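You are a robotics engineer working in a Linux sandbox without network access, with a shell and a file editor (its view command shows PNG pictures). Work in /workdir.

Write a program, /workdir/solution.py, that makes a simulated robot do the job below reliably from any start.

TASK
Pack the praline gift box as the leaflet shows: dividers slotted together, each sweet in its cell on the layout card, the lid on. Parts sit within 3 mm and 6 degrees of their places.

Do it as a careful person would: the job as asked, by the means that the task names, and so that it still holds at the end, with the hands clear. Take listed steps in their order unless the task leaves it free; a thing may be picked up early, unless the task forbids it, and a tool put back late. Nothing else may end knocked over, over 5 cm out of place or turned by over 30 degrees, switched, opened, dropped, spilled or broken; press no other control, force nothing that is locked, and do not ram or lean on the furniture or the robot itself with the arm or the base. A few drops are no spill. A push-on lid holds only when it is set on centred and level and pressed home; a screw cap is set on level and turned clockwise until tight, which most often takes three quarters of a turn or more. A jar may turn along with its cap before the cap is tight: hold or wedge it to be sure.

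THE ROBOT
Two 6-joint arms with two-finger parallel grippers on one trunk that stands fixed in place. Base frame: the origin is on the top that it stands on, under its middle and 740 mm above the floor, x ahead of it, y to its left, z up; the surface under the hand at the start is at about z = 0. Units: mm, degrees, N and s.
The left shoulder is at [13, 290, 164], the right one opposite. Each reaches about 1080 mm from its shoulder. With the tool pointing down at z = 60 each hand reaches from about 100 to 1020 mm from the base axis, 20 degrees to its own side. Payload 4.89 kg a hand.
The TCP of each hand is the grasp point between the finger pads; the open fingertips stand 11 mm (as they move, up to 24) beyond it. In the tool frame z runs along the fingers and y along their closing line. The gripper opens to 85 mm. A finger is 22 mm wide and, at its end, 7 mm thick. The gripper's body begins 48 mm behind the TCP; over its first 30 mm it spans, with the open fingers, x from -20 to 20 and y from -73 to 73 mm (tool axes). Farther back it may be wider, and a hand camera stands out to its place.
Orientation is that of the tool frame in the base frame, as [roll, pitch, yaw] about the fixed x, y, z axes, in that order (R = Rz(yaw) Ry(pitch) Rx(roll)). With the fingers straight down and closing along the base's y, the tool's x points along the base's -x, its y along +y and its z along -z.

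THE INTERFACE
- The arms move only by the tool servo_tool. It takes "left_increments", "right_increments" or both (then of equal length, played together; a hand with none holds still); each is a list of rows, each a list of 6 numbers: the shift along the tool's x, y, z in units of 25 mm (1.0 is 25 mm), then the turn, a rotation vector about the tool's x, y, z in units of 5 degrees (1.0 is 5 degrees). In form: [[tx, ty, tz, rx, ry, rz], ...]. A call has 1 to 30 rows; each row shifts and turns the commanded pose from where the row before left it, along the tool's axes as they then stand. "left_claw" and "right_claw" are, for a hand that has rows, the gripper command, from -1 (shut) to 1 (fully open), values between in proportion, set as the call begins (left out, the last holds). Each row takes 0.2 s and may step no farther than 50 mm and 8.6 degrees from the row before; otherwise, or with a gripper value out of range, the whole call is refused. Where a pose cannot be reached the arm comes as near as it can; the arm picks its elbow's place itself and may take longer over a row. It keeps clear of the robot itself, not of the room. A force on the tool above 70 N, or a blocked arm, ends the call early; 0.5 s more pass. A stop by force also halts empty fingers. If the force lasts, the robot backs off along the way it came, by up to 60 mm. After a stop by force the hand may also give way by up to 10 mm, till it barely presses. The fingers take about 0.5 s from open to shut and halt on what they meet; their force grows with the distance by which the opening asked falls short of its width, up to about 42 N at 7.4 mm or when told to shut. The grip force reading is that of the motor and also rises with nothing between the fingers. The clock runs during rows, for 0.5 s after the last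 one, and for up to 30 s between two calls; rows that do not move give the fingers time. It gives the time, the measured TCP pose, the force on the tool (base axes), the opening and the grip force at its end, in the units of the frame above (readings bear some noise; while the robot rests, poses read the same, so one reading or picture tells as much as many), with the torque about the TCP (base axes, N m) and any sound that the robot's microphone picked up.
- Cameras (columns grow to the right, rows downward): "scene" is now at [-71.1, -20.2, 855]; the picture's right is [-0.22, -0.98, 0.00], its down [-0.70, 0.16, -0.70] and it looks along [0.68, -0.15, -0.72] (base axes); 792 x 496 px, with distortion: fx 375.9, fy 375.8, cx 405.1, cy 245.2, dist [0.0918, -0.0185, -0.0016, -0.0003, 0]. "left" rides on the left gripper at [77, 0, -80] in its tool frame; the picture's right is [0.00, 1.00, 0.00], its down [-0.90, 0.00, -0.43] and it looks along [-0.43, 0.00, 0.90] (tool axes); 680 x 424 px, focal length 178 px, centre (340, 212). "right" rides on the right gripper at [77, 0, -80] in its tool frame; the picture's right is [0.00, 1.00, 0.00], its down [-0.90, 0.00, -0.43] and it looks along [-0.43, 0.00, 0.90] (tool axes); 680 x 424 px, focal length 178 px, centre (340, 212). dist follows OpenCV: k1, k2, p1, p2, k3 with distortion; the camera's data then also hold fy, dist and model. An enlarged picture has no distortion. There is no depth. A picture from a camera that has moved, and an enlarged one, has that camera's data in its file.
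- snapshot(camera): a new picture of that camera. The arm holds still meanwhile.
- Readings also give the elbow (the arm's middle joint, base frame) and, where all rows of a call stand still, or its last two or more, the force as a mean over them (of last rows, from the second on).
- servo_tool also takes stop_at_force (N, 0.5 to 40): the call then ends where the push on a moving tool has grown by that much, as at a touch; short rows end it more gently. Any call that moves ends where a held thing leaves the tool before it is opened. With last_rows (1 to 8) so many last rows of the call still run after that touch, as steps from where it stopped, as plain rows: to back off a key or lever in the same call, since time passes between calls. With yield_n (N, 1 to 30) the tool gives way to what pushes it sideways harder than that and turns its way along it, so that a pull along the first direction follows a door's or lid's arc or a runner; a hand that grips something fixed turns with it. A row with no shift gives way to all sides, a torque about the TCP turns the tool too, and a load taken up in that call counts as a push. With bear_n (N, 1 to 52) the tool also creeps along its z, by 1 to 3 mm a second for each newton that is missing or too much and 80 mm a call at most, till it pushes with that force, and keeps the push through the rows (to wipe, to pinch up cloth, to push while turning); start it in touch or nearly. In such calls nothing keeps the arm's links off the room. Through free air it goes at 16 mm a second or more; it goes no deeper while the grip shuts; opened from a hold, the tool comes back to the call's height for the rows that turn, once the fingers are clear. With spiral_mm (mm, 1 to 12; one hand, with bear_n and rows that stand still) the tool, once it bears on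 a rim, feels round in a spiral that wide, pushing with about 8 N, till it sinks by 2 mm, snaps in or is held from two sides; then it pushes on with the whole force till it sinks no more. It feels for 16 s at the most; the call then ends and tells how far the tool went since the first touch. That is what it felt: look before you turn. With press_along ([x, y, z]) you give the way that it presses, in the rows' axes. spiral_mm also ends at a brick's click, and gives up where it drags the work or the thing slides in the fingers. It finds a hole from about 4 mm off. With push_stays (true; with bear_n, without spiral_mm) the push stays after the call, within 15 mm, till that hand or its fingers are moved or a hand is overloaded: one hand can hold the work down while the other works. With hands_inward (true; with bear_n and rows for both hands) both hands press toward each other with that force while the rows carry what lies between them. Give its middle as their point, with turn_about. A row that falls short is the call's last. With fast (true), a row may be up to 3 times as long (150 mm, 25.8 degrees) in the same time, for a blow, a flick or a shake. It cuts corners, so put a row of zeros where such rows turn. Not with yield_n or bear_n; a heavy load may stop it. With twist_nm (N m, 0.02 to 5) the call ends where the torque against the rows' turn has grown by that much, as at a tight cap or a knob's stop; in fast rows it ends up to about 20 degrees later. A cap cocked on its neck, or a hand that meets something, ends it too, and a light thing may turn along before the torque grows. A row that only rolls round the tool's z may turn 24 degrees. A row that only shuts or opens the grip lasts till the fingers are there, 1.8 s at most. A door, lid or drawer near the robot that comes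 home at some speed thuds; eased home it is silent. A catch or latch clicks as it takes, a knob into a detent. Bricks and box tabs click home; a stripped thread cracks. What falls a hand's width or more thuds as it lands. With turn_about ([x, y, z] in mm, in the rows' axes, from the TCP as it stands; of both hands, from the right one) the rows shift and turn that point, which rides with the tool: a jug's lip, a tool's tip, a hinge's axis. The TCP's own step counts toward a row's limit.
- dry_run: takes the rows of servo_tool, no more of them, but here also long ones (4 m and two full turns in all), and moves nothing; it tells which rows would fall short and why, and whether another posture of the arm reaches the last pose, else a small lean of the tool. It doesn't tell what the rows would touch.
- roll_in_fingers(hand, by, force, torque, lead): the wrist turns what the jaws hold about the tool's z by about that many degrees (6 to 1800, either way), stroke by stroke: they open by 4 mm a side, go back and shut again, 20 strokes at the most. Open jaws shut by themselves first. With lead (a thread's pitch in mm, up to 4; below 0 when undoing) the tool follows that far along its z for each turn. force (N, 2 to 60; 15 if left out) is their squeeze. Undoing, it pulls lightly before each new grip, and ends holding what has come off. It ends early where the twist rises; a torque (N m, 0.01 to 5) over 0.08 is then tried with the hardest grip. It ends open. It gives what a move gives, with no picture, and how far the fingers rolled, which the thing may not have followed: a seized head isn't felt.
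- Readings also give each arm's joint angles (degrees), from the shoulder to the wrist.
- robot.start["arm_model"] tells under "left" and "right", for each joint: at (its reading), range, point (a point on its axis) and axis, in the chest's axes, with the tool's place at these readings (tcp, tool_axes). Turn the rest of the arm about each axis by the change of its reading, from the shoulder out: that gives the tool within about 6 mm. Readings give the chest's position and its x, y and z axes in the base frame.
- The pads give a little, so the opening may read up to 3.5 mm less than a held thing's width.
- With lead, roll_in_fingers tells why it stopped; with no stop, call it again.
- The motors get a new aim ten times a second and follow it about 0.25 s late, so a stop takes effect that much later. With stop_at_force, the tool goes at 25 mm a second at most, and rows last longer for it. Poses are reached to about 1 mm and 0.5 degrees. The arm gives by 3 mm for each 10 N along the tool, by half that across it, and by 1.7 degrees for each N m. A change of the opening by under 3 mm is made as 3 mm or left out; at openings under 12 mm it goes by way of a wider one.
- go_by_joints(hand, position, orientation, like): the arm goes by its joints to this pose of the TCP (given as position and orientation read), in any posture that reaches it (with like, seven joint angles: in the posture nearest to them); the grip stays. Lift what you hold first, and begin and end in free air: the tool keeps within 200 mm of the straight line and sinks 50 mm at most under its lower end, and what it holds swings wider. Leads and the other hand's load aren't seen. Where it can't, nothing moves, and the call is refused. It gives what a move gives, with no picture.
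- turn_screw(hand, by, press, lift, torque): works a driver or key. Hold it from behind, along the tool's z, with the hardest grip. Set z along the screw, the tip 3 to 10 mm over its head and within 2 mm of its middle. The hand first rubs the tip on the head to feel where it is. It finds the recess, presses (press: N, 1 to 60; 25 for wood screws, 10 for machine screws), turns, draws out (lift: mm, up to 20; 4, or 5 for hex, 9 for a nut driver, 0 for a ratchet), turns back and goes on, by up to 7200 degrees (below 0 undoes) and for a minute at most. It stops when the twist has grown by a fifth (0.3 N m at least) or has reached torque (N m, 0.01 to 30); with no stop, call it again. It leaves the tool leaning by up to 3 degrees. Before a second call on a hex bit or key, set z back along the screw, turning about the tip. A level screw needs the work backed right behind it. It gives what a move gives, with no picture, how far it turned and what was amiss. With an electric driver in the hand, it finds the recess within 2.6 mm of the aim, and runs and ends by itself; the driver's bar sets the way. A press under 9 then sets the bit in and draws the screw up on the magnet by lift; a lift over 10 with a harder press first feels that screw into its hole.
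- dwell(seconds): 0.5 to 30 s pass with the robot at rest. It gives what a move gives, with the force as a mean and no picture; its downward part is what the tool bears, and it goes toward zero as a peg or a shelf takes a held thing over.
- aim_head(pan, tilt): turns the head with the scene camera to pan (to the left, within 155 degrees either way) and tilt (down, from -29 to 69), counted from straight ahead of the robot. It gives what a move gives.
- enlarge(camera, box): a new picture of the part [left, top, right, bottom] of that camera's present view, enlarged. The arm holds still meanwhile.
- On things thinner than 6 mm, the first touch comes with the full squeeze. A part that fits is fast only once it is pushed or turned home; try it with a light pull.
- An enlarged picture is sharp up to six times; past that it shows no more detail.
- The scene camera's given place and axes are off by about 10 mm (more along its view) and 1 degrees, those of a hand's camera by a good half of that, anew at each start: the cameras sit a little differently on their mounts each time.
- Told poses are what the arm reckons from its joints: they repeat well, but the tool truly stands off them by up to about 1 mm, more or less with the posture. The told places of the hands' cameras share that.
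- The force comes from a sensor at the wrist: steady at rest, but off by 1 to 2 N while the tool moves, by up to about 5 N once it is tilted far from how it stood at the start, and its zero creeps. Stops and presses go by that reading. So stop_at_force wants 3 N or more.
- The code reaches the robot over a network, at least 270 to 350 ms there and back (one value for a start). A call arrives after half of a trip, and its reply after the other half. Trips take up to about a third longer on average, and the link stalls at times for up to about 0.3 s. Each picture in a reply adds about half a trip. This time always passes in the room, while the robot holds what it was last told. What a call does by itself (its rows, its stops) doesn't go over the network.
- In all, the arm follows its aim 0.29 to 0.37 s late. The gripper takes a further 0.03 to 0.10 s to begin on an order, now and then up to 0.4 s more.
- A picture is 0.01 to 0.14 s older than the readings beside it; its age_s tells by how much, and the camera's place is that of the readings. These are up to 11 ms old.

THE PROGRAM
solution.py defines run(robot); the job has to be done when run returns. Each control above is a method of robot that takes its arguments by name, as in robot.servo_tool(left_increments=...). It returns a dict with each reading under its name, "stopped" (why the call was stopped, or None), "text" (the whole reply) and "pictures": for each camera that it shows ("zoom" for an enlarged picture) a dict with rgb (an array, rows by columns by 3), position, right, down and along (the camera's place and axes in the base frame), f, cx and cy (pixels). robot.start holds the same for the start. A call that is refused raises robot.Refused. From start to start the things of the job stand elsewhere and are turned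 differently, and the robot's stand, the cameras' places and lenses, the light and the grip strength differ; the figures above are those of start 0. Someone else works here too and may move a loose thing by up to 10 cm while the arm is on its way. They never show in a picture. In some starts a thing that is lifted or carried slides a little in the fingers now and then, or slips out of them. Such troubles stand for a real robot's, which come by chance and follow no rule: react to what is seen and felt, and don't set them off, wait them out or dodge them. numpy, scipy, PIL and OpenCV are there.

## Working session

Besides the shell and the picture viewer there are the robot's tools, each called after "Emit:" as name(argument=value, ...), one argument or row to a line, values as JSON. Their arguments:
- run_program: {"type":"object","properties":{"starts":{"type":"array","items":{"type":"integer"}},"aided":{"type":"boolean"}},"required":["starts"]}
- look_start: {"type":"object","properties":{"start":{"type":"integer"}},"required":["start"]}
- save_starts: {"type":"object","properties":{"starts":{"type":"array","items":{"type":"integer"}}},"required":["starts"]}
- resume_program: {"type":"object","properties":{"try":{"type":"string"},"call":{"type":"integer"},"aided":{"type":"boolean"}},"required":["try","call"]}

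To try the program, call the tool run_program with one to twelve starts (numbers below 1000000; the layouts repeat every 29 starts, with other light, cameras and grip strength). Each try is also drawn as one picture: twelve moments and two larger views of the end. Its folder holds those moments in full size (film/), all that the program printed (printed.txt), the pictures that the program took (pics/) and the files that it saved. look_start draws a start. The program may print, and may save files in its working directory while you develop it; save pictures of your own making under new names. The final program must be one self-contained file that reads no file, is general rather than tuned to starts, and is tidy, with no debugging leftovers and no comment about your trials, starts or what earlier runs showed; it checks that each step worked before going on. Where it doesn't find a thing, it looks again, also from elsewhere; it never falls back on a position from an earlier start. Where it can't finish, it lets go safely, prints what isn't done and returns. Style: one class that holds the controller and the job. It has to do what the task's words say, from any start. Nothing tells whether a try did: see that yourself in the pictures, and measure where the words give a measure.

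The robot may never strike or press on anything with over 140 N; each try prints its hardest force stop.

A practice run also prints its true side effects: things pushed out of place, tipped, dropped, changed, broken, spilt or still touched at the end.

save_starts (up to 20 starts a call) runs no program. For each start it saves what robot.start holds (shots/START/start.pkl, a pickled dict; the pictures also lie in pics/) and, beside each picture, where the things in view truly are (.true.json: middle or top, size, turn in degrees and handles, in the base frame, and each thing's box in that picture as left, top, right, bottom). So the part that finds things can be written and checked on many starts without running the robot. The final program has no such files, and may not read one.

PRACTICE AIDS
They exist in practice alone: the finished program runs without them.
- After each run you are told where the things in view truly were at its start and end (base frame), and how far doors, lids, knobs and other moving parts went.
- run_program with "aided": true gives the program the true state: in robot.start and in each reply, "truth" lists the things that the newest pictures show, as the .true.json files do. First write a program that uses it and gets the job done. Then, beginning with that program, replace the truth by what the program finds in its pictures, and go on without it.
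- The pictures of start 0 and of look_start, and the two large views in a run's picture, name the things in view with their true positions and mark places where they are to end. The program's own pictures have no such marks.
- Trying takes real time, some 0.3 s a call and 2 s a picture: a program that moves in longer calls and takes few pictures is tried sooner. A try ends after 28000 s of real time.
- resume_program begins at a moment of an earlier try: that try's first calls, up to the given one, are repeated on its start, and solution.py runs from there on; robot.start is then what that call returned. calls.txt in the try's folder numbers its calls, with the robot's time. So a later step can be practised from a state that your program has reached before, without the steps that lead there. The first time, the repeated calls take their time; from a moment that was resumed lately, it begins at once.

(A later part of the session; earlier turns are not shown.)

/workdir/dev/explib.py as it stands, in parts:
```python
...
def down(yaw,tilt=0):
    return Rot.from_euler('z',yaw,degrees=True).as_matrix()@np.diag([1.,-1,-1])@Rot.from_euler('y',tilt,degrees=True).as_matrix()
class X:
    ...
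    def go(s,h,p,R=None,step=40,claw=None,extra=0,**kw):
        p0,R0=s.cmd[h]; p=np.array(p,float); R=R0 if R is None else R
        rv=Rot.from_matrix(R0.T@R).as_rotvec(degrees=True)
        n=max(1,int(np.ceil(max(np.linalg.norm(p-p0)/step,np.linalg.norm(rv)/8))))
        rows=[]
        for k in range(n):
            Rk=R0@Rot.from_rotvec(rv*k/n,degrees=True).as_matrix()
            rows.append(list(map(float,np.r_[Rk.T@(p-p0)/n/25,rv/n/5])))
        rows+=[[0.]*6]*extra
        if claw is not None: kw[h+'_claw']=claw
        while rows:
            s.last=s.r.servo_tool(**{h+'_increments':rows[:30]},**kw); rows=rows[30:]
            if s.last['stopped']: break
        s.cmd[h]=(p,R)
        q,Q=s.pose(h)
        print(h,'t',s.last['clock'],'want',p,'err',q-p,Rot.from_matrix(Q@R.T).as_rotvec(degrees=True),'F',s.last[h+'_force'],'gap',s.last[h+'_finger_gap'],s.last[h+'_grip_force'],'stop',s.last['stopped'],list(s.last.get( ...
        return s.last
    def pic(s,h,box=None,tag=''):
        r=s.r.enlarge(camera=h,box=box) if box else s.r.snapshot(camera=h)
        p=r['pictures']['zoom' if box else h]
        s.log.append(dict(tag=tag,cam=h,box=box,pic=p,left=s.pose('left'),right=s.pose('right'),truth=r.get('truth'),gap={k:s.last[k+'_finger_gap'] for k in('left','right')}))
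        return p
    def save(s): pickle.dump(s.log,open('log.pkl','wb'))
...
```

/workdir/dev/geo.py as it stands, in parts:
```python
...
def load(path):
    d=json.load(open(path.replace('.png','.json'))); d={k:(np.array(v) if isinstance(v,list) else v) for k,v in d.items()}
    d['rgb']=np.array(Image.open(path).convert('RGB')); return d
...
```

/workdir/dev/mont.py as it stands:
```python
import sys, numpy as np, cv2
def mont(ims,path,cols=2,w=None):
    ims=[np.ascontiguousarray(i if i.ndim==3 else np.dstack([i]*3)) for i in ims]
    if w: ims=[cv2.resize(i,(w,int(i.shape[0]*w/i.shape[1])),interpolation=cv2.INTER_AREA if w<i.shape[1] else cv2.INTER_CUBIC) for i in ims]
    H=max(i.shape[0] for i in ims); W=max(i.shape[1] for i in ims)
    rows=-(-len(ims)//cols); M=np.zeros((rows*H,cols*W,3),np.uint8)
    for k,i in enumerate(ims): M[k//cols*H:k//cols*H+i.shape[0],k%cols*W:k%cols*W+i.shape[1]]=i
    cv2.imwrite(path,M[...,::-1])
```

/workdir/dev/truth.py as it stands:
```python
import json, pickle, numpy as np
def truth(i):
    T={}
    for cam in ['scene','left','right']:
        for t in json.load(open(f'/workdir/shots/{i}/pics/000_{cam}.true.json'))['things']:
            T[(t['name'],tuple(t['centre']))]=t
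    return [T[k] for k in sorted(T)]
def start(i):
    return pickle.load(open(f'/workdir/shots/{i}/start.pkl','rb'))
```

View /workdir/dev/a.png

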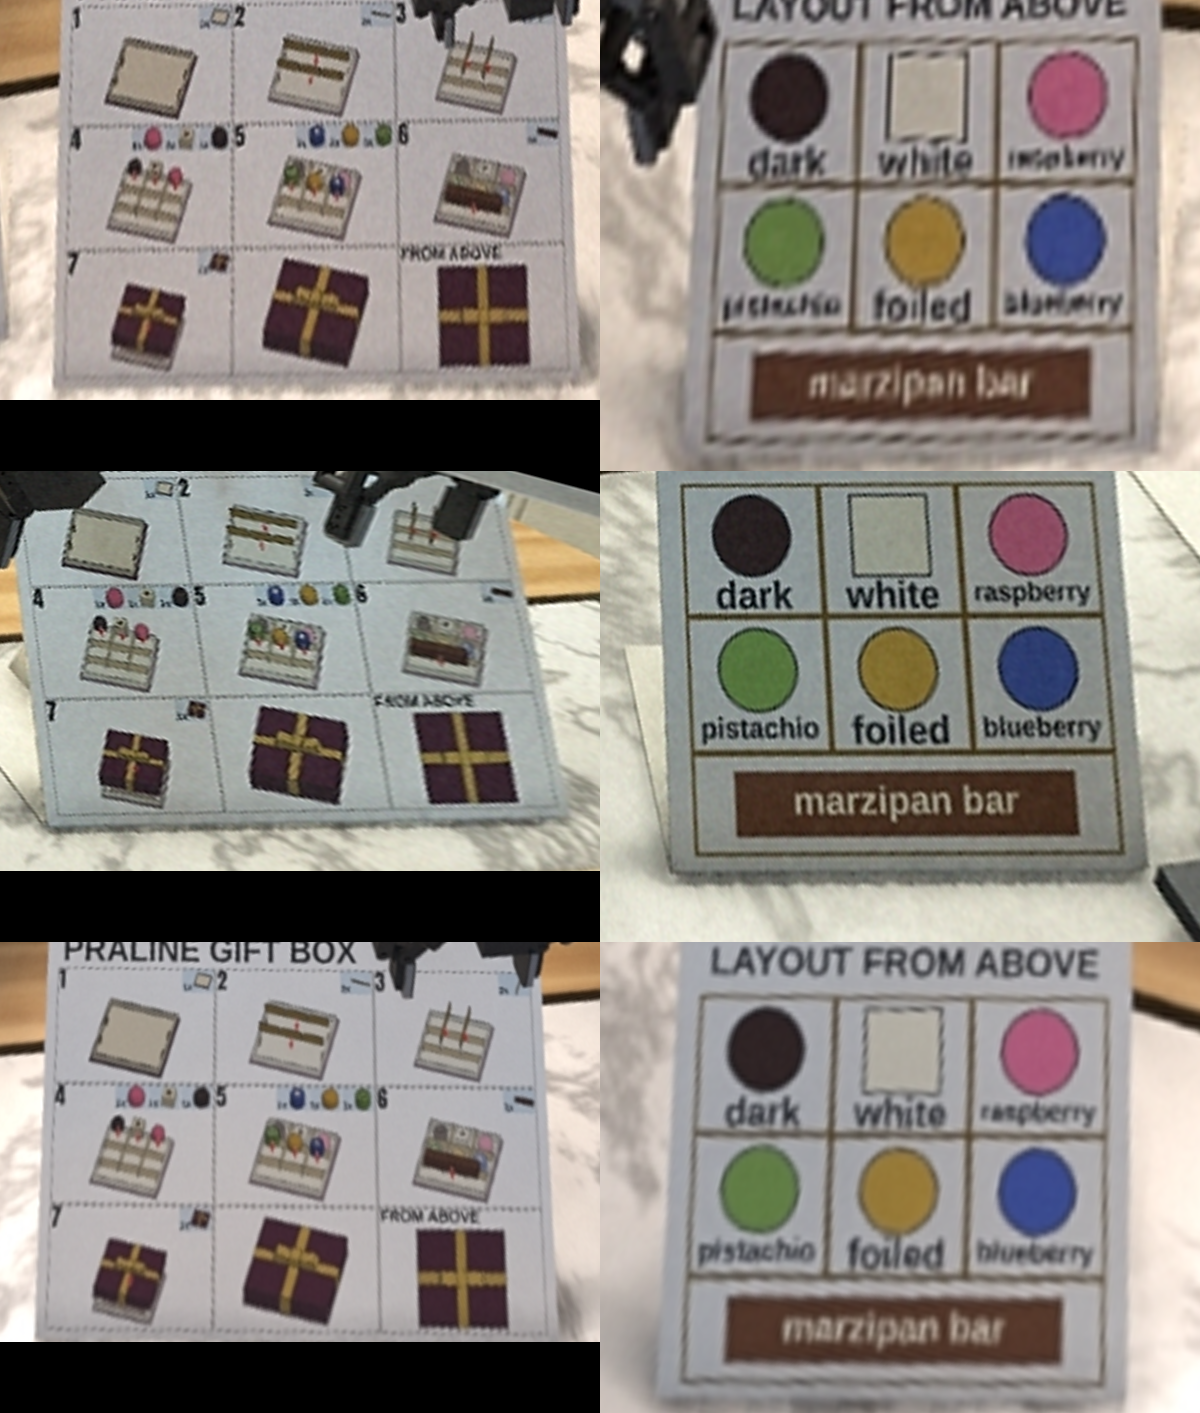

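```bash
cd /workdir/dev; cat > kin.py <<'E'
import numpy as np
from scipy.spatial.transform import Rotation as Rot
from truth import *
Z=np.array([0,0,1.])
def pose(yaw,tilt=0):
    return Rot.from_euler('z',yaw,degrees=True).as_matrix()@np.diag([1.,-1,-1])@Rot.from_euler('y',tilt,degrees=True).as_matrix()
def posture(hand,p,R):
    s=1 if hand=='right' else -1
    B=np.array([60,-420*s,164.]); z=R[:,2]
    W=p-242*z; d=W-B; r=np.hypot(*d[:2])
    if r<140: return None
    phi=np.arctan2(d[1],d[0])-np.arcsin(s*134/r)
    e=np.array([np.cos(phi),np.sin(phi),0]); n=np.array([-e[1],e[0],0])
    a5=np.cross(z,n); a5/=np.linalg.norm(a5)
    W2=W-100*a5; rr=(W2-B)@e; h=W2[2]-B[2]; D=np.hypot(rr,h)
    if D>812 or D<125: return None
    a=np.arctan2(h,rr)+np.arccos((425**2+D*D-392**2)/(2*425*D))
    E=B+425*(np.cos(a)*e+np.sin(a)*Z); W1=W2-s*127*n
    psi=np.degrees(np.arctan2(np.cross(a5,-R[:,0])@z,-a5@R[:,0]))
    caps=[(B+s*138*n,E+s*138*n,55),(E+s*140*n,E+s*15*n,62),(E+s*7*n,W1,45),(W1,W2,45),(W2-20*a5,W,45),(W-15*z,p-85*z,45),(p-35*z+55*R[:,1],p-35*z-55*R[:,1],22),(p-95*z+77*R[:,0],p-95*z+50*R[:,0],30)]
    return caps,psi,D,90-np.degrees(a)
def stands(T):
    out=[]
    for t in T:
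        if t['name'] in('praline leaflet','layout card'):
            a=np.radians(t['yaw']); u=np.array([np.cos(a),np.sin(a),0]); v=np.array([-u[1],u[0],0])
            o=np.r_[t['centre'][:2],0]-v*t['size'][1]/2; H=t['size'][2]
            out.append((o,u,v*.5+Z*.866,t['size'][0]/2,H/.866))
    return out
def clear(caps,S):
    best=(1e9,-1)
    for k,(a,b,r) in enumerate(caps):
        P=a+np.linspace(0,1,20)[:,None]*(b-a)
        for o,u,w,hw,L in S:
            q=o+np.clip((P-o)@u,-hw,hw)[:,None]*u+np.clip((P-o)@w,0,L)[:,None]*w
            best=min(best,(np.linalg.norm(P-q,axis=1).min()-r,k))
    return best
if __name__=='__main__':
  for i in range(29):
    T=truth(i); S=stands(T)
    for hand in (['right'] if i in(0,1,2,4,7,8,11,12,13,15,21,23) else ['left']):
        line=f'{i} {hand[0]} '
        for t in T:
            if t['name'] in('praline leaflet','layout card','stamp leaflet'): continue
            p=np.r_[t['centre'][:2],62 if 'lid' in t['name'] else 40]
            yaws=[t['yaw'],t['yaw']+180] if ('praline' not in t['name']) else np.arange(0,360,45)+t['yaw']
            res=None
            for tilt in (0,5,10,15,20,25,30,35,40,45,50,55,60,65,70):
                for y in yaws:
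                    for sg in (1,-1):
                        o=posture(hand,p,pose(y,sg*tilt))
                        if o and abs(o[1])<170:
                            c=clear(o[0],S)
                            if c[0]>25 and (res is None or c[0]>res[1]): res=(tilt,c[0],c[1])
                if res: break
            if res is None: line+=f" {t['name'][:7]}:NO"
            elif res[0]>0 or res[1]<50: line+=f" {t['name'][:7]}:{res[0]}deg/{res[1]:.0f}/{res[2]}"
        print(line)
E
python3 kin.py
```

```text
0 r  long di:0deg/43/6 marzipa:0deg/32/2 pistach:0deg/48/2
1 r  foiled :0deg/46/4 marzipa:0deg/46/2 pistach:0deg/44/2 raspber:0deg/48/2
2 r  long di:0deg/27/6 marzipa:0deg/42/2 pistach:10deg/28/2 raspber:0deg/48/2
3 l  long di:0deg/46/6
4 r  marzipa:0deg/36/2
5 l 
6 l  dark pr:0deg/47/4 raspber:0deg/40/4 ribbone:NO short d:0deg/39/0 short d:10deg/31/0
7 r  marzipa:0deg/50/1
8 r  marzipa:0deg/41/2 pistach:0deg/43/2
9 l  ribbone:NO short d:0deg/40/1 short d:10deg/30/0
10 l  long di:0deg/42/6
11 r  long di:0deg/42/6 marzipa:0deg/42/2
12 r  long di:5deg/27/6 long di:0deg/50/6 marzipa:0deg/35/2 pistach:0deg/46/2
13 r  marzipa:0deg/30/1
14 l  raspber:0deg/34/6 ribbone:NO short d:0deg/40/1 short d:10deg/34/0
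15 r  marzipa:0deg/32/1 pistach:0deg/49/2
16 l  long di:0deg/32/6 ribbone:NO short d:0deg/30/0 short d:15deg/31/0
17 l  ribbone:NO short d:0deg/36/0 short d:10deg/26/0
18 l  raspber:0deg/46/6 ribbone:NO short d:0deg/40/0 short d:10deg/30/0
19 l  ribbone:NO short d:0deg/37/0 short d:10deg/28/0
20 l  ribbone:NO short d:0deg/31/0 short d:15deg/32/0
21 r  long di:NO long di:0deg/44/6 marzipa:0deg/35/2 pistach:0deg/49/2
22 l  long di:0deg/44/6 raspber:0deg/47/6 ribbone:NO short d:0deg/40/1 short d:10deg/33/0
23 r  marzipa:0deg/39/2 pistach:0deg/38/2
24 l  long di:0deg/35/6
25 l  ribbone:NO short d:0deg/32/0 short d:15deg/31/0
26 l 
27 l  ribbone:NO short d:0deg/40/1 short d:10deg/33/0
28 l  ribbone:NO short d:0deg/35/0 short d:15deg/32/0
```

```bash
cd /workdir/dev
cat > lidreach.py <<'E'
from kin import *
from scipy.optimize import minimize
def caps2(c):
    r=[50,55,38,40,40,45,22,30]
    return [(a,b,k) for (a,b,_),k in zip(c,r)]
for i in (6,9,14,16,17,18,19,20,22,25,27,28):
    T=truth(i); S=stands(T); t=[t for t in T if 'lid' in t['name']][0]
    c=np.array(t['centre'][:2]); d=c-[60,420]; r=np.linalg.norm(d); d/=r
    a=np.radians(t['yaw']); u=np.array([np.cos(a),np.sin(a)]); v=np.array([-u[1],u[0]])
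    edge=min(68.5/abs(d@u),65.5/max(abs(d@v),1e-6))
    def best(tip,yaws):
        b=(-999,)
        for y in yaws:
            for tilt in range(10,75,5):
                R=pose(y,tilt); o=posture('left',tip-24*R[:,2],R)
                if o: b=max(b,(round(clear(caps2(o[0]),S)[0]),round(y),tilt,round(o[1])))
        return b
    rad=np.degrees(np.arctan2(d[1],d[0]))
    A=best(np.r_[c-d*(edge-25),36],rad+np.arange(-30,31,5))
    by=t['yaw']-180; ub=-u
    Bq=best(np.r_[c-ub*10,42],[by])
    Cq=best(np.r_[c-ub*10,42],by+np.arange(-30,31,5))
    print(i,round(r),'bow-radial',round(by-rad),'edge',round(edge),'drag',A,'bow',Bq,'bow+-30',Cq)
E
python3 lidreach.py
```

```text
6 1007 bow-radial 1 edge 69 drag (57, -24, 40, -168) bow (28, -18, 45, -174) bow+-30 (29, -23, 45, -170)
9 1061 bow-radial -47 edge 89 drag (26, -20, 45, -169) bow (-999,) bow+-30 (-46, -37, 60, -159)
14 1036 bow-radial -34 edge 83 drag (44, -21, 40, -173) bow (-36, -55, 50, -142) bow+-30 (-6, -25, 45, -170)
16 1039 bow-radial -49 edge 87 drag (41, -3, 40, 178) bow (-46, -62, 65, -131) bow+-30 (-30, -32, 45, -156)
17 1026 bow-radial 11 edge 70 drag (42, -20, 40, -173) bow (3, -9, 45, 177) bow+-30 (9, -24, 45, -170)
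18 1027 bow-radial -31 edge 80 drag (51, -21, 40, -168) bow (-18, -47, 45, -143) bow+-30 (6, -17, 45, -172)
19 1032 bow-radial -51 edge 84 drag (49, -18, 40, -173) bow (-46, -69, 60, -123) bow+-30 (-12, -39, 45, -153)
20 1036 bow-radial -22 edge 74 drag (29, 3, 40, 173) bow (-30, -34, 45, -153) bow+-30 (-8, -4, 45, 180)
22 1021 bow-radial -44 edge 94 drag (65, -32, 35, -157) bow (-39, -61, 50, -129) bow+-30 (8, -31, 45, -160)
25 1041 bow-radial -49 edge 87 drag (40, -2, 40, 178) bow (-44, -61, 65, -132) bow+-30 (-31, -31, 45, -156)
27 1016 bow-radial 13 edge 70 drag (51, -26, 40, -168) bow (12, -8, 45, 175) bow+-30 (19, -23, 45, -172)
28 1033 bow-radial 1 edge 69 drag (34, -21, 40, -168) bow (0, -15, 45, -174) bow+-30 (1, -20, 45, -170)
```

```bash
cd /workdir/dev; cat > vis.py <<'E'
import numpy as np, cv2
from types import SimpleNamespace as Bag
from scipy.spatial import ConvexHull
from scipy.spatial.transform import Rotation
np.set_printoptions(precision=2, suppress=True, linewidth=200)
UP=np.array([0.,0.,1.])
def turn(v): return Rotation.from_rotvec(v,degrees=True).as_matrix()
def frame(p=(0,0,0),R=None):
    T=np.eye(4); T[:3,3]=p
    if R is not None: T[:3,:3]=R
    return T
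def flat(x,y,z,yaw): return frame((x,y,z),turn([0,0,yaw]))
def twist(d): return frame(d[:3],turn(d[3:]))
def apply(T,P): return np.asarray(P,float)@T[:3,:3].T+T[:3,3]
def yaw_of(T): return np.degrees(np.arctan2(T[1,0],T[0,0]))
inv=np.linalg.inv
def unit(v): return v/np.maximum(np.linalg.norm(v,axis=-1,keepdims=True),1e-9)
def solid(points,colour):
    hull=ConvexHull(points); P=hull.points
    planes,which=np.unique(hull.equations.round(5),axis=0,return_inverse=True)
    edges,sides=[],[]
    for i,(tri,near) in enumerate(zip(hull.simplices,hull.neighbors)):
        for k,j in enumerate(near):
            if i<j and planes[which[i],:3]@planes[which[j],:3]<0.9999:
                edges.append(P[np.delete(tri,k)]); sides.append((which[i],which[j]))
    return Bag(points=P,planes=planes,edges=np.array(edges),sides=np.array(sides),colour=colour)
def block(xs,ys,zs,colour): return solid([(x,y,z) for x in xs for y in ys for z in zs],colour)
def lathe(profile,colour,n=24):
    a=np.arange(n)*2*np.pi/n
    return solid(np.vstack([np.c_[r*np.cos(a),r*np.sin(a),np.full(n,z)] for r,z in profile]),colour)
def tones(rgb):
    rgb=np.asarray(rgb,np.float32); s=rgb.mean(-1)+0.06
    return np.stack([s-0.06,0.6*(rgb[...,0]-rgb[...,1])/s,0.6*((rgb[...,0]+rgb[...,1])/2-rgb[...,2])/s],-1)
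def make_view(p,mount=np.eye(4),white=None):
    told=frame(p['position'],Rotation.from_matrix(np.c_[p['right'],p['down'],p['along']]).as_matrix())
    rgb=p['rgb'].astype(np.float32)
    if white is None: white=np.percentile(rgb.mean(-1),85)
    return Bag(rgb=p['rgb'],told=told,T=told@mount,f=np.array([p['f'],p.get('fy',p['f'])]),c=np.array([p['cx'],p['cy']])-.5,dist=p.get('dist'),
               tone=tones(cv2.GaussianBlur(rgb,(0,0),0.7)/white))
def project(view,P,T=None):
    q=apply(inv(view.T if T is None else T),P); xy=q[...,:2]/np.maximum(q[...,2:],1e-3)
    if view.dist is not None:
        k1,k2,p1,p2,k3=view.dist; x,y=xy[...,0],xy[...,1]; r=np.minimum(x*x+y*y,3); g=1+r*(k1+r*(k2+r*k3))
        xy=np.stack([x*g+2*p1*x*y+p2*(r+2*x*x),y*g+p1*(r+2*y*y)+2*p2*x*y],-1)
    return xy*view.f+view.c
def sample(img,uv):
    uv=np.asarray(uv,np.float32); m=uv.reshape(-1,uv.shape[-2],2)
    return cv2.remap(img,m,None,cv2.INTER_LINEAR,borderMode=cv2.BORDER_REPLICATE).reshape(uv.shape[:-1]+img.shape[2:])
def inside(view,uv,m=2):
    h,w=view.rgb.shape[:2]
    return (uv[...,0]>m)&(uv[...,0]<w-1-m)&(uv[...,1]>m)&(uv[...,1]<h-1-m)
def cast(eye,rays,bodies,ground):
    """Depth and shaded colour that each ray meets."""
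    depth=np.full(len(rays),np.inf); colour=np.tile(np.array(ground,float),(len(rays),1))
    for parts,T in bodies:
        o,d=apply(inv(T),eye),rays@T[:3,:3]
        for part in parts:
            rate=d@part.planes[:,:3].T; rate[np.abs(rate)<1e-9]=1e-9
            t=-(part.planes[:,:3]@o+part.planes[:,3])/rate
            enter=np.where(rate<0,t,-np.inf); face=enter.argmax(1); near=enter.max(1)
            hit=(near<np.where(rate>0,t,np.inf).min(1))&(near>0)&(near<depth)
            depth[hit]=near[hit]
            colour[hit]=np.nan if part.colour is None else np.outer(0.62+0.38*(part.planes[face[hit],:3]@T[2,:3]),part.colour)
    return depth,colour
def contour(view,parts,T,others,ground,spacing=2.):
    eye=view.T[:3,3]; o=apply(inv(T),eye); pts,dirs=[],[]
    for part in parts:
        front=(part.planes[:,:3]@o+part.planes[:,3]>0)[part.sides]
        n=part.planes[part.sides,:3]; sharp=(n[:,0]*n[:,1]).sum(1)<0.75
        for a,b in part.edges[(front[:,0]!=front[:,1])|(front.all(1)&sharp)]:
            L=np.linalg.norm(b-a); k=int(np.clip(round(L/spacing),1,40))
            pts.append(a+(np.arange(k)[:,None]+.5)/k*(b-a)); dirs.append(np.tile((b-a)/L,(k,1)))
    pts,dirs=np.vstack(pts),np.vstack(dirs); P,D=apply(T,pts),dirs@T[:3,:3].T
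    side=unit(np.cross(P-eye,D))*0.25; bodies=[(parts,T)]+list(others)
    (d1,c1),(d2,c2)=(cast(eye,P+s*side-eye,bodies,ground) for s in(1,-1))
    uv=project(view,P); along=project(view,P+0.1*D)-uv; length=np.linalg.norm(along,axis=1)
    normal=unit(along[:,::-1]*[1,-1]); across=((project(view,P+side)-uv)*normal).sum(1)
    normal*=np.sign(across)[:,None]
    contrast=tones(c1)-tones(c2)
    far=np.linalg.norm(P-eye,axis=1)
    keep=inside(view,uv)&((1-np.minimum(d1,d2))*far<1.5)&(np.linalg.norm(contrast,axis=1)>0.08)&(length>0.1*np.abs(across))
    return Bag(view=view,pts=pts[keep],uv=uv[keep],normal=normal[keep],contrast=unit(contrast[keep]),px=np.abs(across[keep])/0.25)
def responses(c,reach,steps):
    off=np.linspace(-reach,reach,steps)[None]*c.px[:,None]
    gap=np.maximum(0.8,(off[:,1]-off[:,0]))[:,None,None]
    at=c.uv[:,None]+off[...,None]*c.normal[:,None]; n=c.normal[:,None]; t=n[...,::-1]*[1,-1]*np.minimum(0.5*c.px,2.5)[:,None,None]
    g=sum(sample(c.view.tone,at+k*t+gap*n)-sample(c.view.tone,at+k*t-gap*n) for k in(-1,0,1))/3
    return off,(g*c.contrast[:,None]).sum(-1)*inside(c.view,at)
def slopes(c,T,moves):
    base=project(c.view,apply(T,c.pts))
    return np.stack([((project(c.view,apply(T@twist(0.01*m),c.pts))-base)*c.normal).sum(1)/0.01/c.px for m in moves],1)
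def vote(c,T,moves,spans,grain):
    J=slopes(c,T,moves); step=grain/np.maximum(np.percentile(np.abs(J),90,axis=0),0.05)
    axes=[np.linspace(-s,s,2*int(np.ceil(s/k))+1) for s,k in zip(spans,step)]
    grid=np.stack(np.meshgrid(*axes),-1).reshape(-1,len(axes)).astype(np.float32)
    reach=(np.abs(J)@spans).max()+grain; steps=2*int(reach/grain*2)+1
    off,g=responses(c,reach,steps); g=cv2.dilate(np.tanh(g/0.12).astype(np.float32),np.ones((1,2)))
    score=np.zeros(len(grid),np.float32); k=(steps-1)/2/reach
    for j,row in zip(J.astype(np.float32)*k,g): score+=row[(grid@j+(steps+1)/2).astype(np.int32).clip(0,steps-1)]
    return T@twist(grid[score.argmax()]@moves),score.max()/len(g)
def matches(c,reach):
    off,g=responses(c,reach+0.3,41); rows=np.arange(len(g))
    peak=np.zeros_like(g); peak[:,1:-1]=g[:,1:-1]*((g[:,1:-1]>=g[:,:-2])&(g[:,1:-1]>g[:,2:]))
    k=(peak*np.exp(-0.5*(off/c.px[:,None]/reach)**2)).argmax(1).clip(1,39)
    a,b,d=g[rows,k-1],g[rows,k],g[rows,k+1]
    sub=np.clip((a-d)/np.minimum(2*(a-2*b+d),-1e-6),-.5,.5)
    c.found=c.uv+(off[rows,k]+sub*(off[:,1]-off[:,0]))[:,None]*c.normal
    c.weight=np.clip((peak[rows,k]-0.015)/0.06,0,1)
    return c
def miss(c,T,cam=None): return ((project(c.view,apply(T,c.pts),cam)-c.found)*c.normal).sum(1)/c.px
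def solve(res,weight,n,scale,prior,rounds=4):
    x=np.zeros(n)
    for _ in range(rounds):
        r=res(x); J=np.stack([(res(x+0.01*e)-r)/0.01 for e in np.eye(n)],1)
        w=weight/(1+(r/scale)**2)**2
        x-=np.linalg.solve(J.T@(J*w[:,None])+np.diag(prior),J.T@(w*r)+prior*x)
    return x
AX=np.eye(6)
def fit(views,parts,T,dof,spans=None,others=(),ground=(.8,.72,.52),grain=0.8):
    moves=AX[list(dof)]
    if spans is not None:
        T,s=vote(contour(views[0],parts,T,others,ground,4.),T,moves[:len(spans)],np.array(spans,float),grain)
    for reach in (1.2,0.8,0.5):
        cs=[matches(contour(v,parts,T,others,ground),reach) for v in views]
        w=np.concatenate([c.weight for c in cs])
        res=lambda x:np.concatenate([miss(c,T@twist(x@moves)) for c in cs])
        x=solve(res,w,len(moves),reach*0.7,np.full(len(moves),0.01)); r=res(x); T=T@twist(x@moves)
    return Bag(T=T,support=np.mean((w>0.3)*(np.abs(r)<0.4)),rms=np.sqrt(np.average(np.minimum(r,0.4)**2,weights=w)),cs=cs)
def draw(c,T=None,img=None,z=1):
    img=cv2.resize(c.view.rgb,None,fx=z,fy=z,interpolation=cv2.INTER_CUBIC) if img is None else img
    uv=c.uv if T is None else project(c.view,apply(T,c.pts))
    ok=(np.abs(miss(c,T))<0.4)&(c.weight>.3) if T is not None else np.ones(len(uv),bool)
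    for p,o in zip((uv+.5)*z-.5,ok): cv2.circle(img,tuple((p*16).round().astype(int)),12,(0,255,0) if o else (255,0,0),-1,cv2.LINE_AA,4)
    return img
CREAM,WINE,GOLD,ORANGE,TAN=(1,.98,.9),(.36,.2,.28),(.85,.66,.28),(.8,.42,.22),(.85,.76,.56)
def box_parts(a=62,b=59,w=3,top=18,fl=3,pa=69,pb=66,gt=17,gu=3.5,gg=1.4,gw=3,v1=18,v2=-24):
    P=[block((-pa,pa),(-pb,pb),(0,fl),WINE),block((-a,a),(-b,b),(0,fl+.1),CREAM)]
    for s in(-1,1):
        P+=[block((-a-w,a+w),(s*b,s*(b+w)),(fl,top),CREAM),block((s*a,s*(a+w)),(-b,b),(fl,top),CREAM)]
        P+=[block((s*a,s*(a-gu)),(v+k*gg,v+k*(gg+gw)),(fl,gt),GOLD) for v in(v1,v2) for k in(-1,1)]
    return P
def mat_parts(a=112,b=100,w=10):
    return [block((-a,a),(-b,b),(0,2),ORANGE),block((w-a,a-w),(w-b,b-w),(0,2.01),TAN)]
E
cat > t1.py <<'E'
from vis import *
from mont import *
import pickle,time
L=pickle.load(open('../runs/005_start1/log.pkl','rb'))
V=[make_view(l['pic']) for l in L if l['tag']=='boxz']
B=box_parts(); ims=[]
for v in V:
    t=time.time()
    f=fit([v],B,flat(761,-202,2,85),(0,1,2,5),(10,10,8,2))
    f=fit([v],B,f.T,range(6))
    print(f.T[:3,3],Rotation.from_matrix(f.T[:3,:3]).as_euler('xyz',degrees=True),f.support,f.rms,len(f.cs[0].pts),time.time()-t)
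    ims.append(draw(f.cs[0],f.T,z=2))
mont([i[:,250:1150] for i in ims[:4]],'a.png')
E
python3 t1.py
```

```text
[ 764.33 -200.75   10.17] [-0.68  0.53 85.02] 0.8502673796791443 0.19970366074655185 748 0.27448606491088867
[ 761.17 -205.18   10.3 ] [ 0.7   0.69 85.05] 0.7019498607242339 0.21061500422820198 718 0.26846957206726074
[ 756.85 -202.97   10.25] [ 0.79 -0.45 85.07] 0.7305061559507524 0.18498675200175185 731 0.27333807945251465
[ 761.85 -205.07   10.13] [ 0.48  0.86 85.07] 0.696078431372549 0.22387077376864756 714 0.27463579177856445
[ 763.96 -200.05   10.13] [-0.82  0.36 85.06] 0.8537931034482759 0.1966738845249923 725 0.273608922958374
[ 759.02 -197.93   10.09] [-0.42 -0.89 85.04] 0.6260387811634349 0.22341059545650294 722 0.28576231002807617
[ 759.87 -197.83    5.65] [-2.01 -0.85 84.9 ] 0.6636085626911316 0.17630374658286205 327 0.1766197681427002
```

View /workdir/dev/a.png

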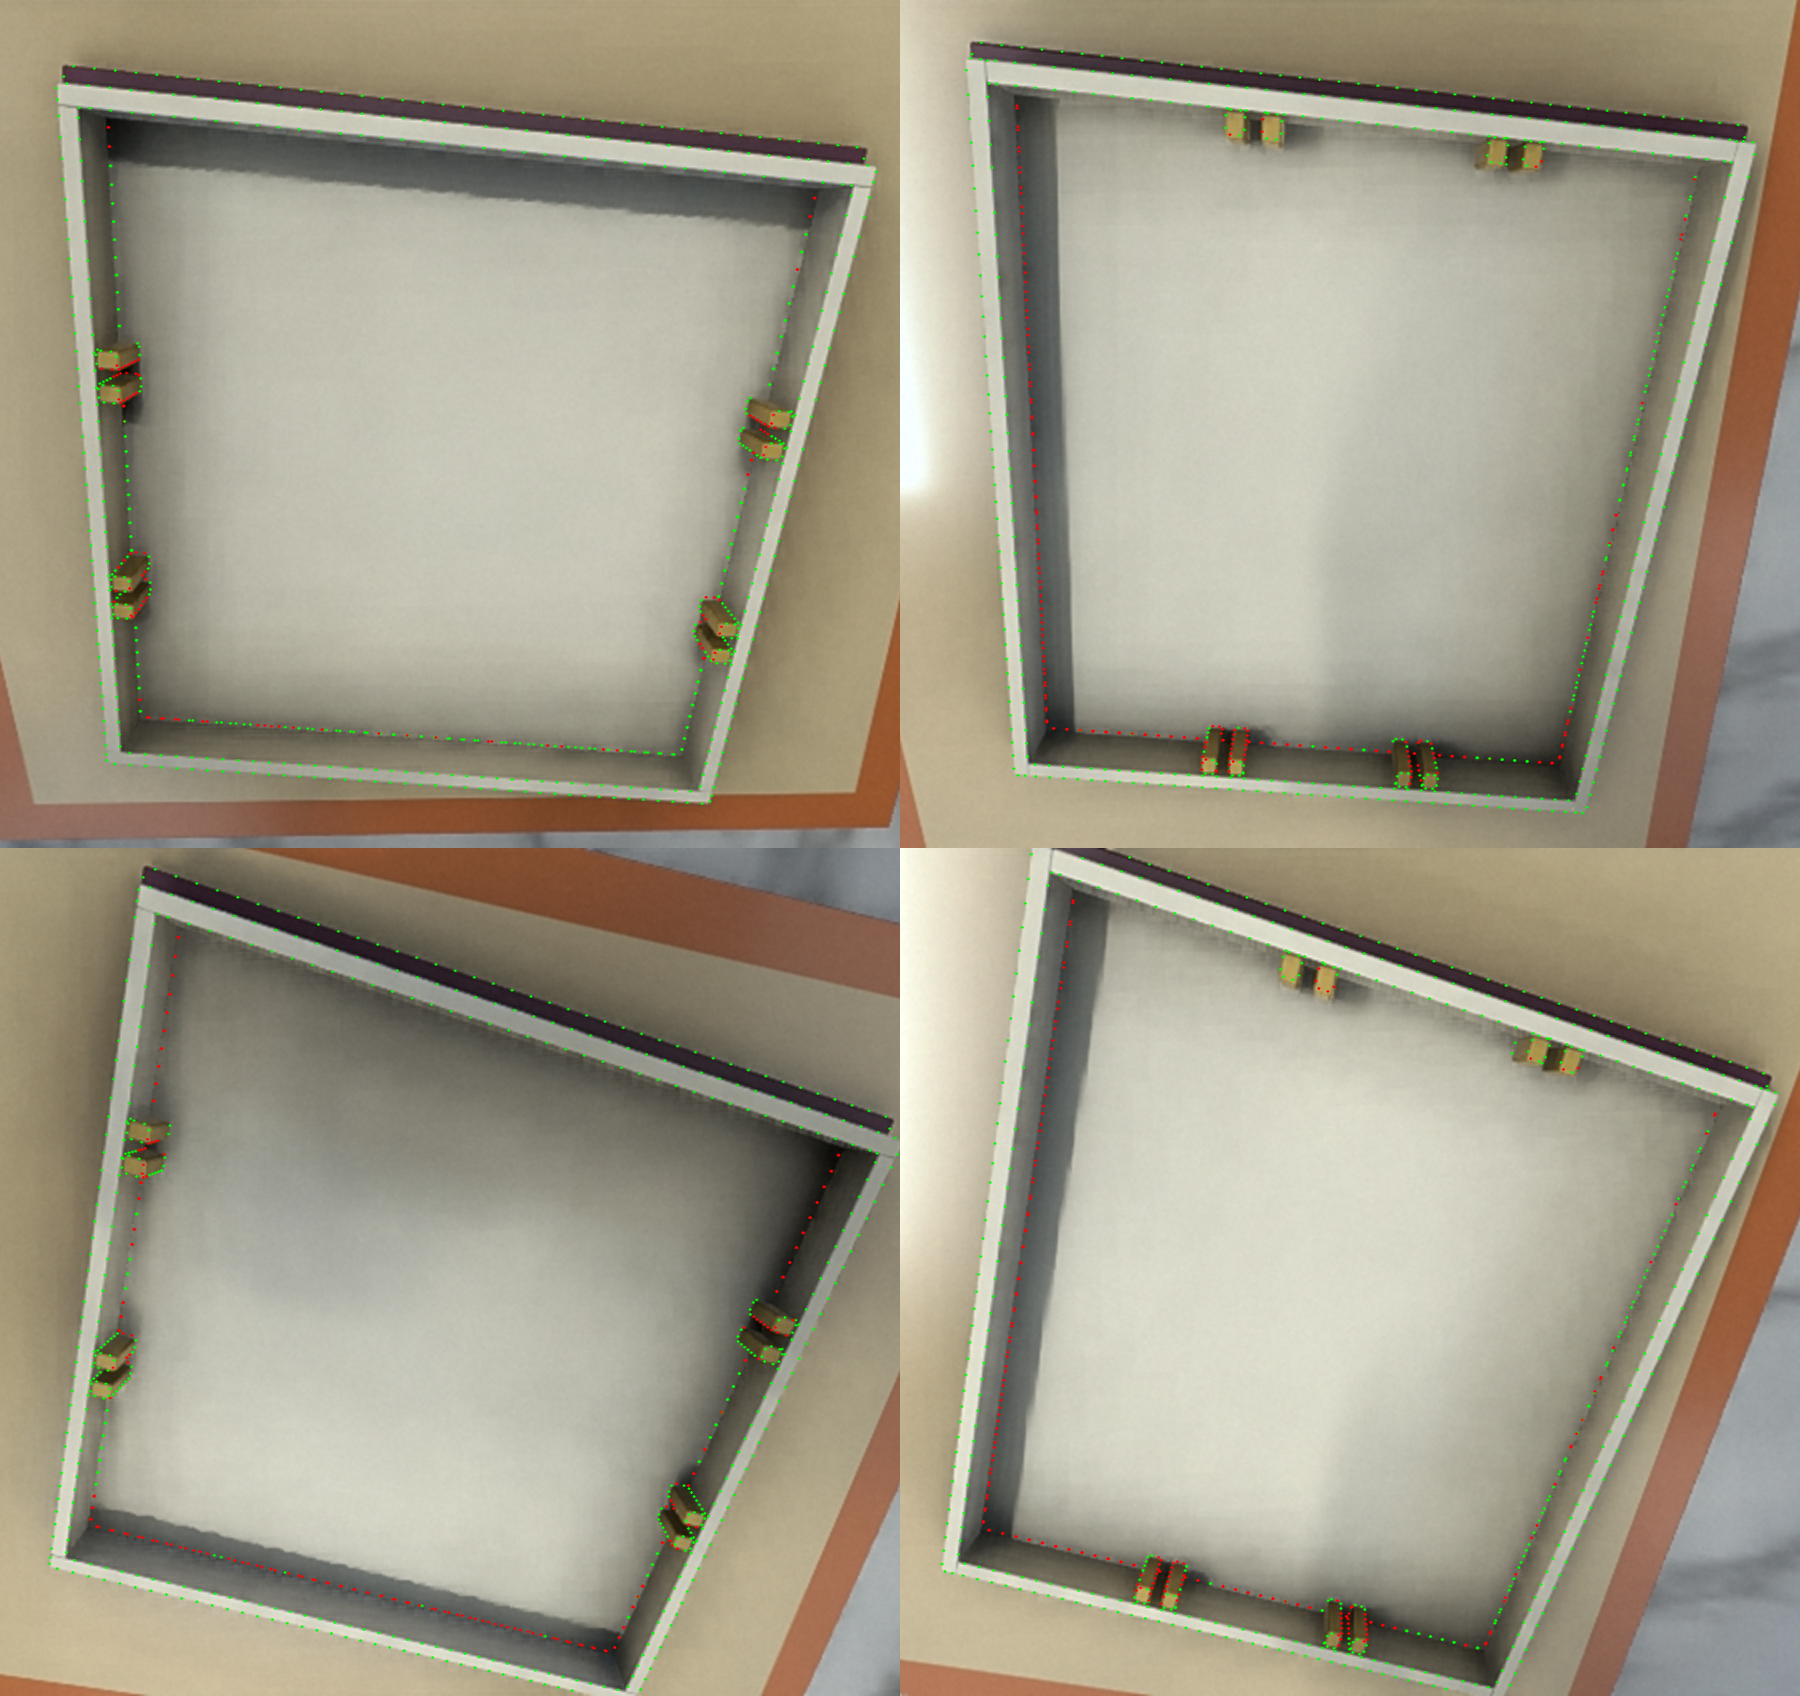

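```bash
cd /workdir; sed -i 's/p0,R0=s.cmd\[h\]; p=np.array(p,float); R=R0 if R is None else R/p0,R0=s.pose(h); p=np.array(p,float); R=s.cmd[h][1] if R is None else R/' dev/explib.py
cat > dev/e2.py <<'E'
CAM=np.array([77,0,-80.])
def zoombox(x,h,P,size):
    p,R=x.pose(h); q=R.T@(np.array(P,float)-p)-CAM
    r=q[1]; d=q@[-.903,0,-.429]; a=q@[-.429,0,.903]
    u,v=340+178*r/a,212+178*d/a; w=max(57,178*size/a/2); hh=w*424/680
    return [int(max(0,u-w)),int(max(0,v-hh)),int(min(680,u+w)),int(min(424,v+hh))]
def run(robot):
    x=X(robot); h='right'
    p,R=x.pose(h)
    x.go(h,[p[0],p[1],340]); x.go(h,[740,-300,300],down(180))
    c=np.array([761,-202,0.])
    for yaw,z,back,tilt in [(180,200,60,0),(180,110,70,0),(180,110,-10,0),(180,60,40,0),(90,60,40,0),(90,110,60,0),(90,110,40,25),(90,110,-20,-25),(180,110,40,0),(270,110,40,0),(270,60,40,0),(270,110,40,25)]:
        R=down(yaw,tilt); x.go(h,c+[0,0,z]-down(yaw)[:,0]*back,R)
        x.pic(h,zoombox(x,h,c+[0,0,15],260),tag='box')
    R=down(270)
    for pos in ([743,-202+10,45],[785,-202+10,45]):
        x.go(h,pos,R); x.pic(h,zoombox(x,h,[pos[0]-5,-262,18],30),tag='guide')
    x.go(h,[770,-300,120],down(180))
    for pos,yaw in (([770,-415,70],180),([830,-415,50],180),([880,-415,50],180),([750,-400,70],270),([750,-430,70],90)):
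        x.go(h,pos,down(yaw)); x.pic(h,zoombox(x,h,[750,-415,15],300),tag='rack')
    for pos,yaw in (([790,-634,140],90),([790,-634,140],180),([790,-634,140],270),([790,-500,80],180),([700,-560,80],180)):
        x.go(h,pos,down(yaw)); x.pic(h,zoombox(x,h,[790,-634,25],260),tag='lid')
    x.go(h,[760,-400,120],down(180))
    for pos,yaw in (([780,-150,50],180),([740,-90,45],90),([740,-20,70],90),([790,20,70],180),([720,20,70],180)):
        x.go(h,pos,down(yaw))
        for P in ([684,0,15],[684,90,15],[742,0,15],[735,70,15],[796,15,15]): x.pic(h,zoombox(x,h,P,130),tag='sweets')
    x.go(h,[880,-250,60],down(180),claw=-1)
    for d in (0.2,0.2,0.2,0.5,-0.2,-0.2,-0.5):
        r=robot.servo_tool(right_increments=[[0,d/25,0,0,0,0]]); print(d,r['right_position'],r['clock']); x.last=r
    x.go(h,[880,-250,35])
    for f in (3,5):
        x.go(h,[880,-250,15],step=1,stop_at_force=f); print(x.last['text'][:200])
        r=robot.dwell(seconds=1); print(r['right_position'],r['right_force']); x.last=r
        x.go(h,[880,-250,32])
    x.go(h,[880,-250,32],claw=27/42.5-1,extra=3)
    x.go(h,[880,-250,15],step=1,stop_at_force=3)
    x.go(h,[880,-250,32]); x.go(h,[880,-250,32],claw=50/42.5-1,extra=3)
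    x.go(h,[880,-250,12],step=1,stop_at_force=3)
    x.go(h,[880,-250,80])
    x.save()
E
cat dev/explib.py dev/e2.py > solution.py
```

```text
(no output)
```

Emit:
run_program(
  starts=[1],
)

```text
start 1: the program crashed; ended at 86 s after 61 calls; force stops 0; side effects: none; picture: runs/006_start1/film.png
truly, at the start (base frame, mm): gift box middle [761.0, -202.0, 11.0], turned 85.0 degrees; long divider middle [728.0, -415.0, 15.0], turned 90.0 degrees; short divider middle [816.0, -415.0, 15.0], turned 90.0 degrees; long divider middle [684.0, -415.0, 15.0], turned 90.0 degrees; short divider middle [772.0, -415.0, 15.0], turned 90.0 degrees; dark praline middle [686.0, 36.0, 16.0], turned 90.0 degrees; white praline middle [748.0, -18.0, 15.0], turned 90.0 degrees; raspberry praline middle [682.0, 98.0, 16.0], turned 89.0 degrees; pistachio praline middle [733.0, 92.0, 15.0], turned 105.0 degrees; foiled praline middle [681.0, -33.0, 16.0], turned 72.0 degrees; blueberry praline middle [735.0, 37.0, 15.0], turned 93.0 degrees; marzipan bar middle [796.0, 15.0, 15.0], turned 98.0 degrees; ribboned lid middle [790.0, -634.0, 26.0], turned 85.0 degrees; layout card middle [482.0, -425.0, 89.0], turned 70.0 degrees; praline leaflet middle [530.0, -67.0, 133.0], turned 91.0 degrees
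truly, at the end (base frame, mm): gift box middle [761.0, -202.0, 11.0], turned 85.0 degrees; long divider middle [728.0, -415.0, 15.0], turned 90.0 degrees; short divider middle [816.0, -415.0, 15.0], turned 90.0 degrees; long divider middle [684.0, -415.0, 15.0], turned 90.0 degrees; short divider middle [772.0, -415.0, 15.0], turned 90.0 degrees; dark praline middle [686.0, 36.0, 16.0], turned 90.0 degrees; white praline middle [748.0, -18.0, 15.0], turned 90.0 degrees; raspberry praline middle [682.0, 98.0, 16.0], turned 89.0 degrees; pistachio praline middle [733.0, 92.0, 15.0], turned 105.0 degrees; foiled praline middle [681.0, -33.0, 16.0], turned 72.0 degrees; blueberry praline middle [735.0, 37.0, 15.0], turned 93.0 degrees; marzipan bar middle [796.0, 15.0, 15.0], turned 98.0 degrees; ribboned lid middle [790.0, -634.0, 26.0], turned 85.0 degrees; praline leaflet middle [530.0, -67.0, 133.0], turned 91.0 degrees; layout card middle [482.0, -425.0, 89.0], turned 70.0 degrees
.1 stop None []
right t 44.5 want [ 770. -415.   70.] err [ 0.4 -0.5 -0.7] [0.3 0.4 0.1] F [-0.1, -0.4, 0.3] gap 85.2 0.1 stop None []
right t 46.4 want [ 830. -415.   50.] err [0.3 0.8 0. ] [-0.3 -0.   0.1] F [-0.8, -0.9, 0.3] gap 85.2 0.0 stop None []
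right t 48.3 want [ 880. -415.   50.] err [-0.7 -0.1  0.2] [ 0.2 -0.1  0.1] F [-0.4, -0.2, 0.3] gap 85.2 0.1 stop None []
right t 52.1 want [ 750. -400.   70.] err [0.5 0.2 0.1] [ 0.  -0.1  0. ] F [0.5, 0.3, 0.0] gap 85.2 0.0 stop None []
right t 55.6 want [ 750. -430.   70.] err [ 0.3 18.1 -0.6] [  -0.07    0.09 -105.  ] F [0.3, 0.2, -0.4] gap 85.2 0.0 stop None []
right t 57.2 want [ 790. -634.  140.] err [-39.5 222.  -69.4] [  -0.39   -0.44 -105.1 ] F [-0.5, 0.0, -0.3] gap 85.2 0.0 stop None []
right t 62.9 want [ 790. -634.  140.] err [-0.6 -0.6 -1.3] [ 0.5 -0.2  0. ] F [-0.3, 0.4, -0.4] gap 85.2 0.1 stop None []
right t 66.8 want [ 790. -634.  140.] err [ 0.6  0.4 -0.2] [-0. -0.  0.] F [-0.5, -0.5, 0.1] gap 85.2 0.1 stop None []
right t 70.6 want [ 790. -500.   80.] err [-0.4  0.1 -0.2] [-0.4  0.1  0.1] F [-0.1, -0.7, 0.6] gap 85.2 0.0 stop None []
right t 72.9 want [ 700. -560.   80.] err [-0.2 -0.1 -0.4] [0.1 0.  0.1] F [-0.2, 0.6, 0.1] gap 85.2 0.1 stop None []
right t 75.5 want [ 760. -400.  120.] err [0.3 0.5 0.1] [-0.   0.1  0.2] F [-0.2, -0.3, -0.7] gap 85.2 0.1 stop None []
right t 78.7 want [ 780. -150.   50.] err [ 2.  -1.5  0.8] [ 0.2 -0.1 -0.4] F [-0.5, -0.3, 0.1] gap 85.2 0.0 stop None []
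right t 84.8 want [740. -90.  45.] err [-0.2  0.  -1.2] [-0.3 -0.1 -0.1] F [0.0, -0.4, 0.4] gap 85.2 0.0 stop None []
Traceback (most recent call last):
  File "solution.py", line 62, in run
    for P in ([684,0,15],[684,90,15],[742,0,15],[735,70,15],[796,15,15]): x.pic(h,zoombox(x,h,P,130),tag='sweets')
                                                                          ~~~~~^^^^^^^^^^^^^^^^^^^^^^^^^^^^^^^^^^^
  File "solution.py", line 31, in pic
    r=s.r.enlarge(camera=h,box=box) if box else s.r.snapshot(camera=h)
      ~~~~~~~~~~~^^^^^^^^^^^^^^^^^^
Refused: -119 is not a number from 0 to 424
```

```bash
cd /workdir; python3 - <<'E'
s=open('dev/e2.py').read()
s=s.replace("    return [int(max(0,u-w))","    w=min(w,340); hh=w*424/680; u=np.clip(u,w,680-w); v=np.clip(v,hh,424-hh)\n    return [int(max(0,u-w))")
s=s.replace("([750,-400,70],270),([750,-430,70],90))","([750,-400,70],270),([750,-415,70],180),([750,-430,70],90))")
s=s.replace("    x.go(h,[880,-250,60],down(180),claw=-1)\n","""    x.save()
    x.go(h,[880,-250,60],down(180),claw=-1)
    for k in range(3):
        r=robot.dwell(seconds=0.5); print('dwell',r['right_position'],r['right_orientation'],r['clock']); x.last=r
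    for k in range(3):
        r=robot.servo_tool(right_increments=[[0]*6]); print('zero',r['right_position'],r['right_orientation'],r['clock']); x.last=r
    for k in range(3): x.go(h,[880,-250,60],down(180))
""")
open('dev/e2.py','w').write(s)
s=open('dev/explib.py').read()
s=s.replace("def pic(s,h,box=None,tag=''):\n","def pic(s,h,box=None,tag=''):\n        s.last=s.r.dwell(seconds=0.5)\n")
open('dev/explib.py','w').write(s)
E
cat dev/explib.py dev/e2.py > solution.py
```

```text
(no output)
```

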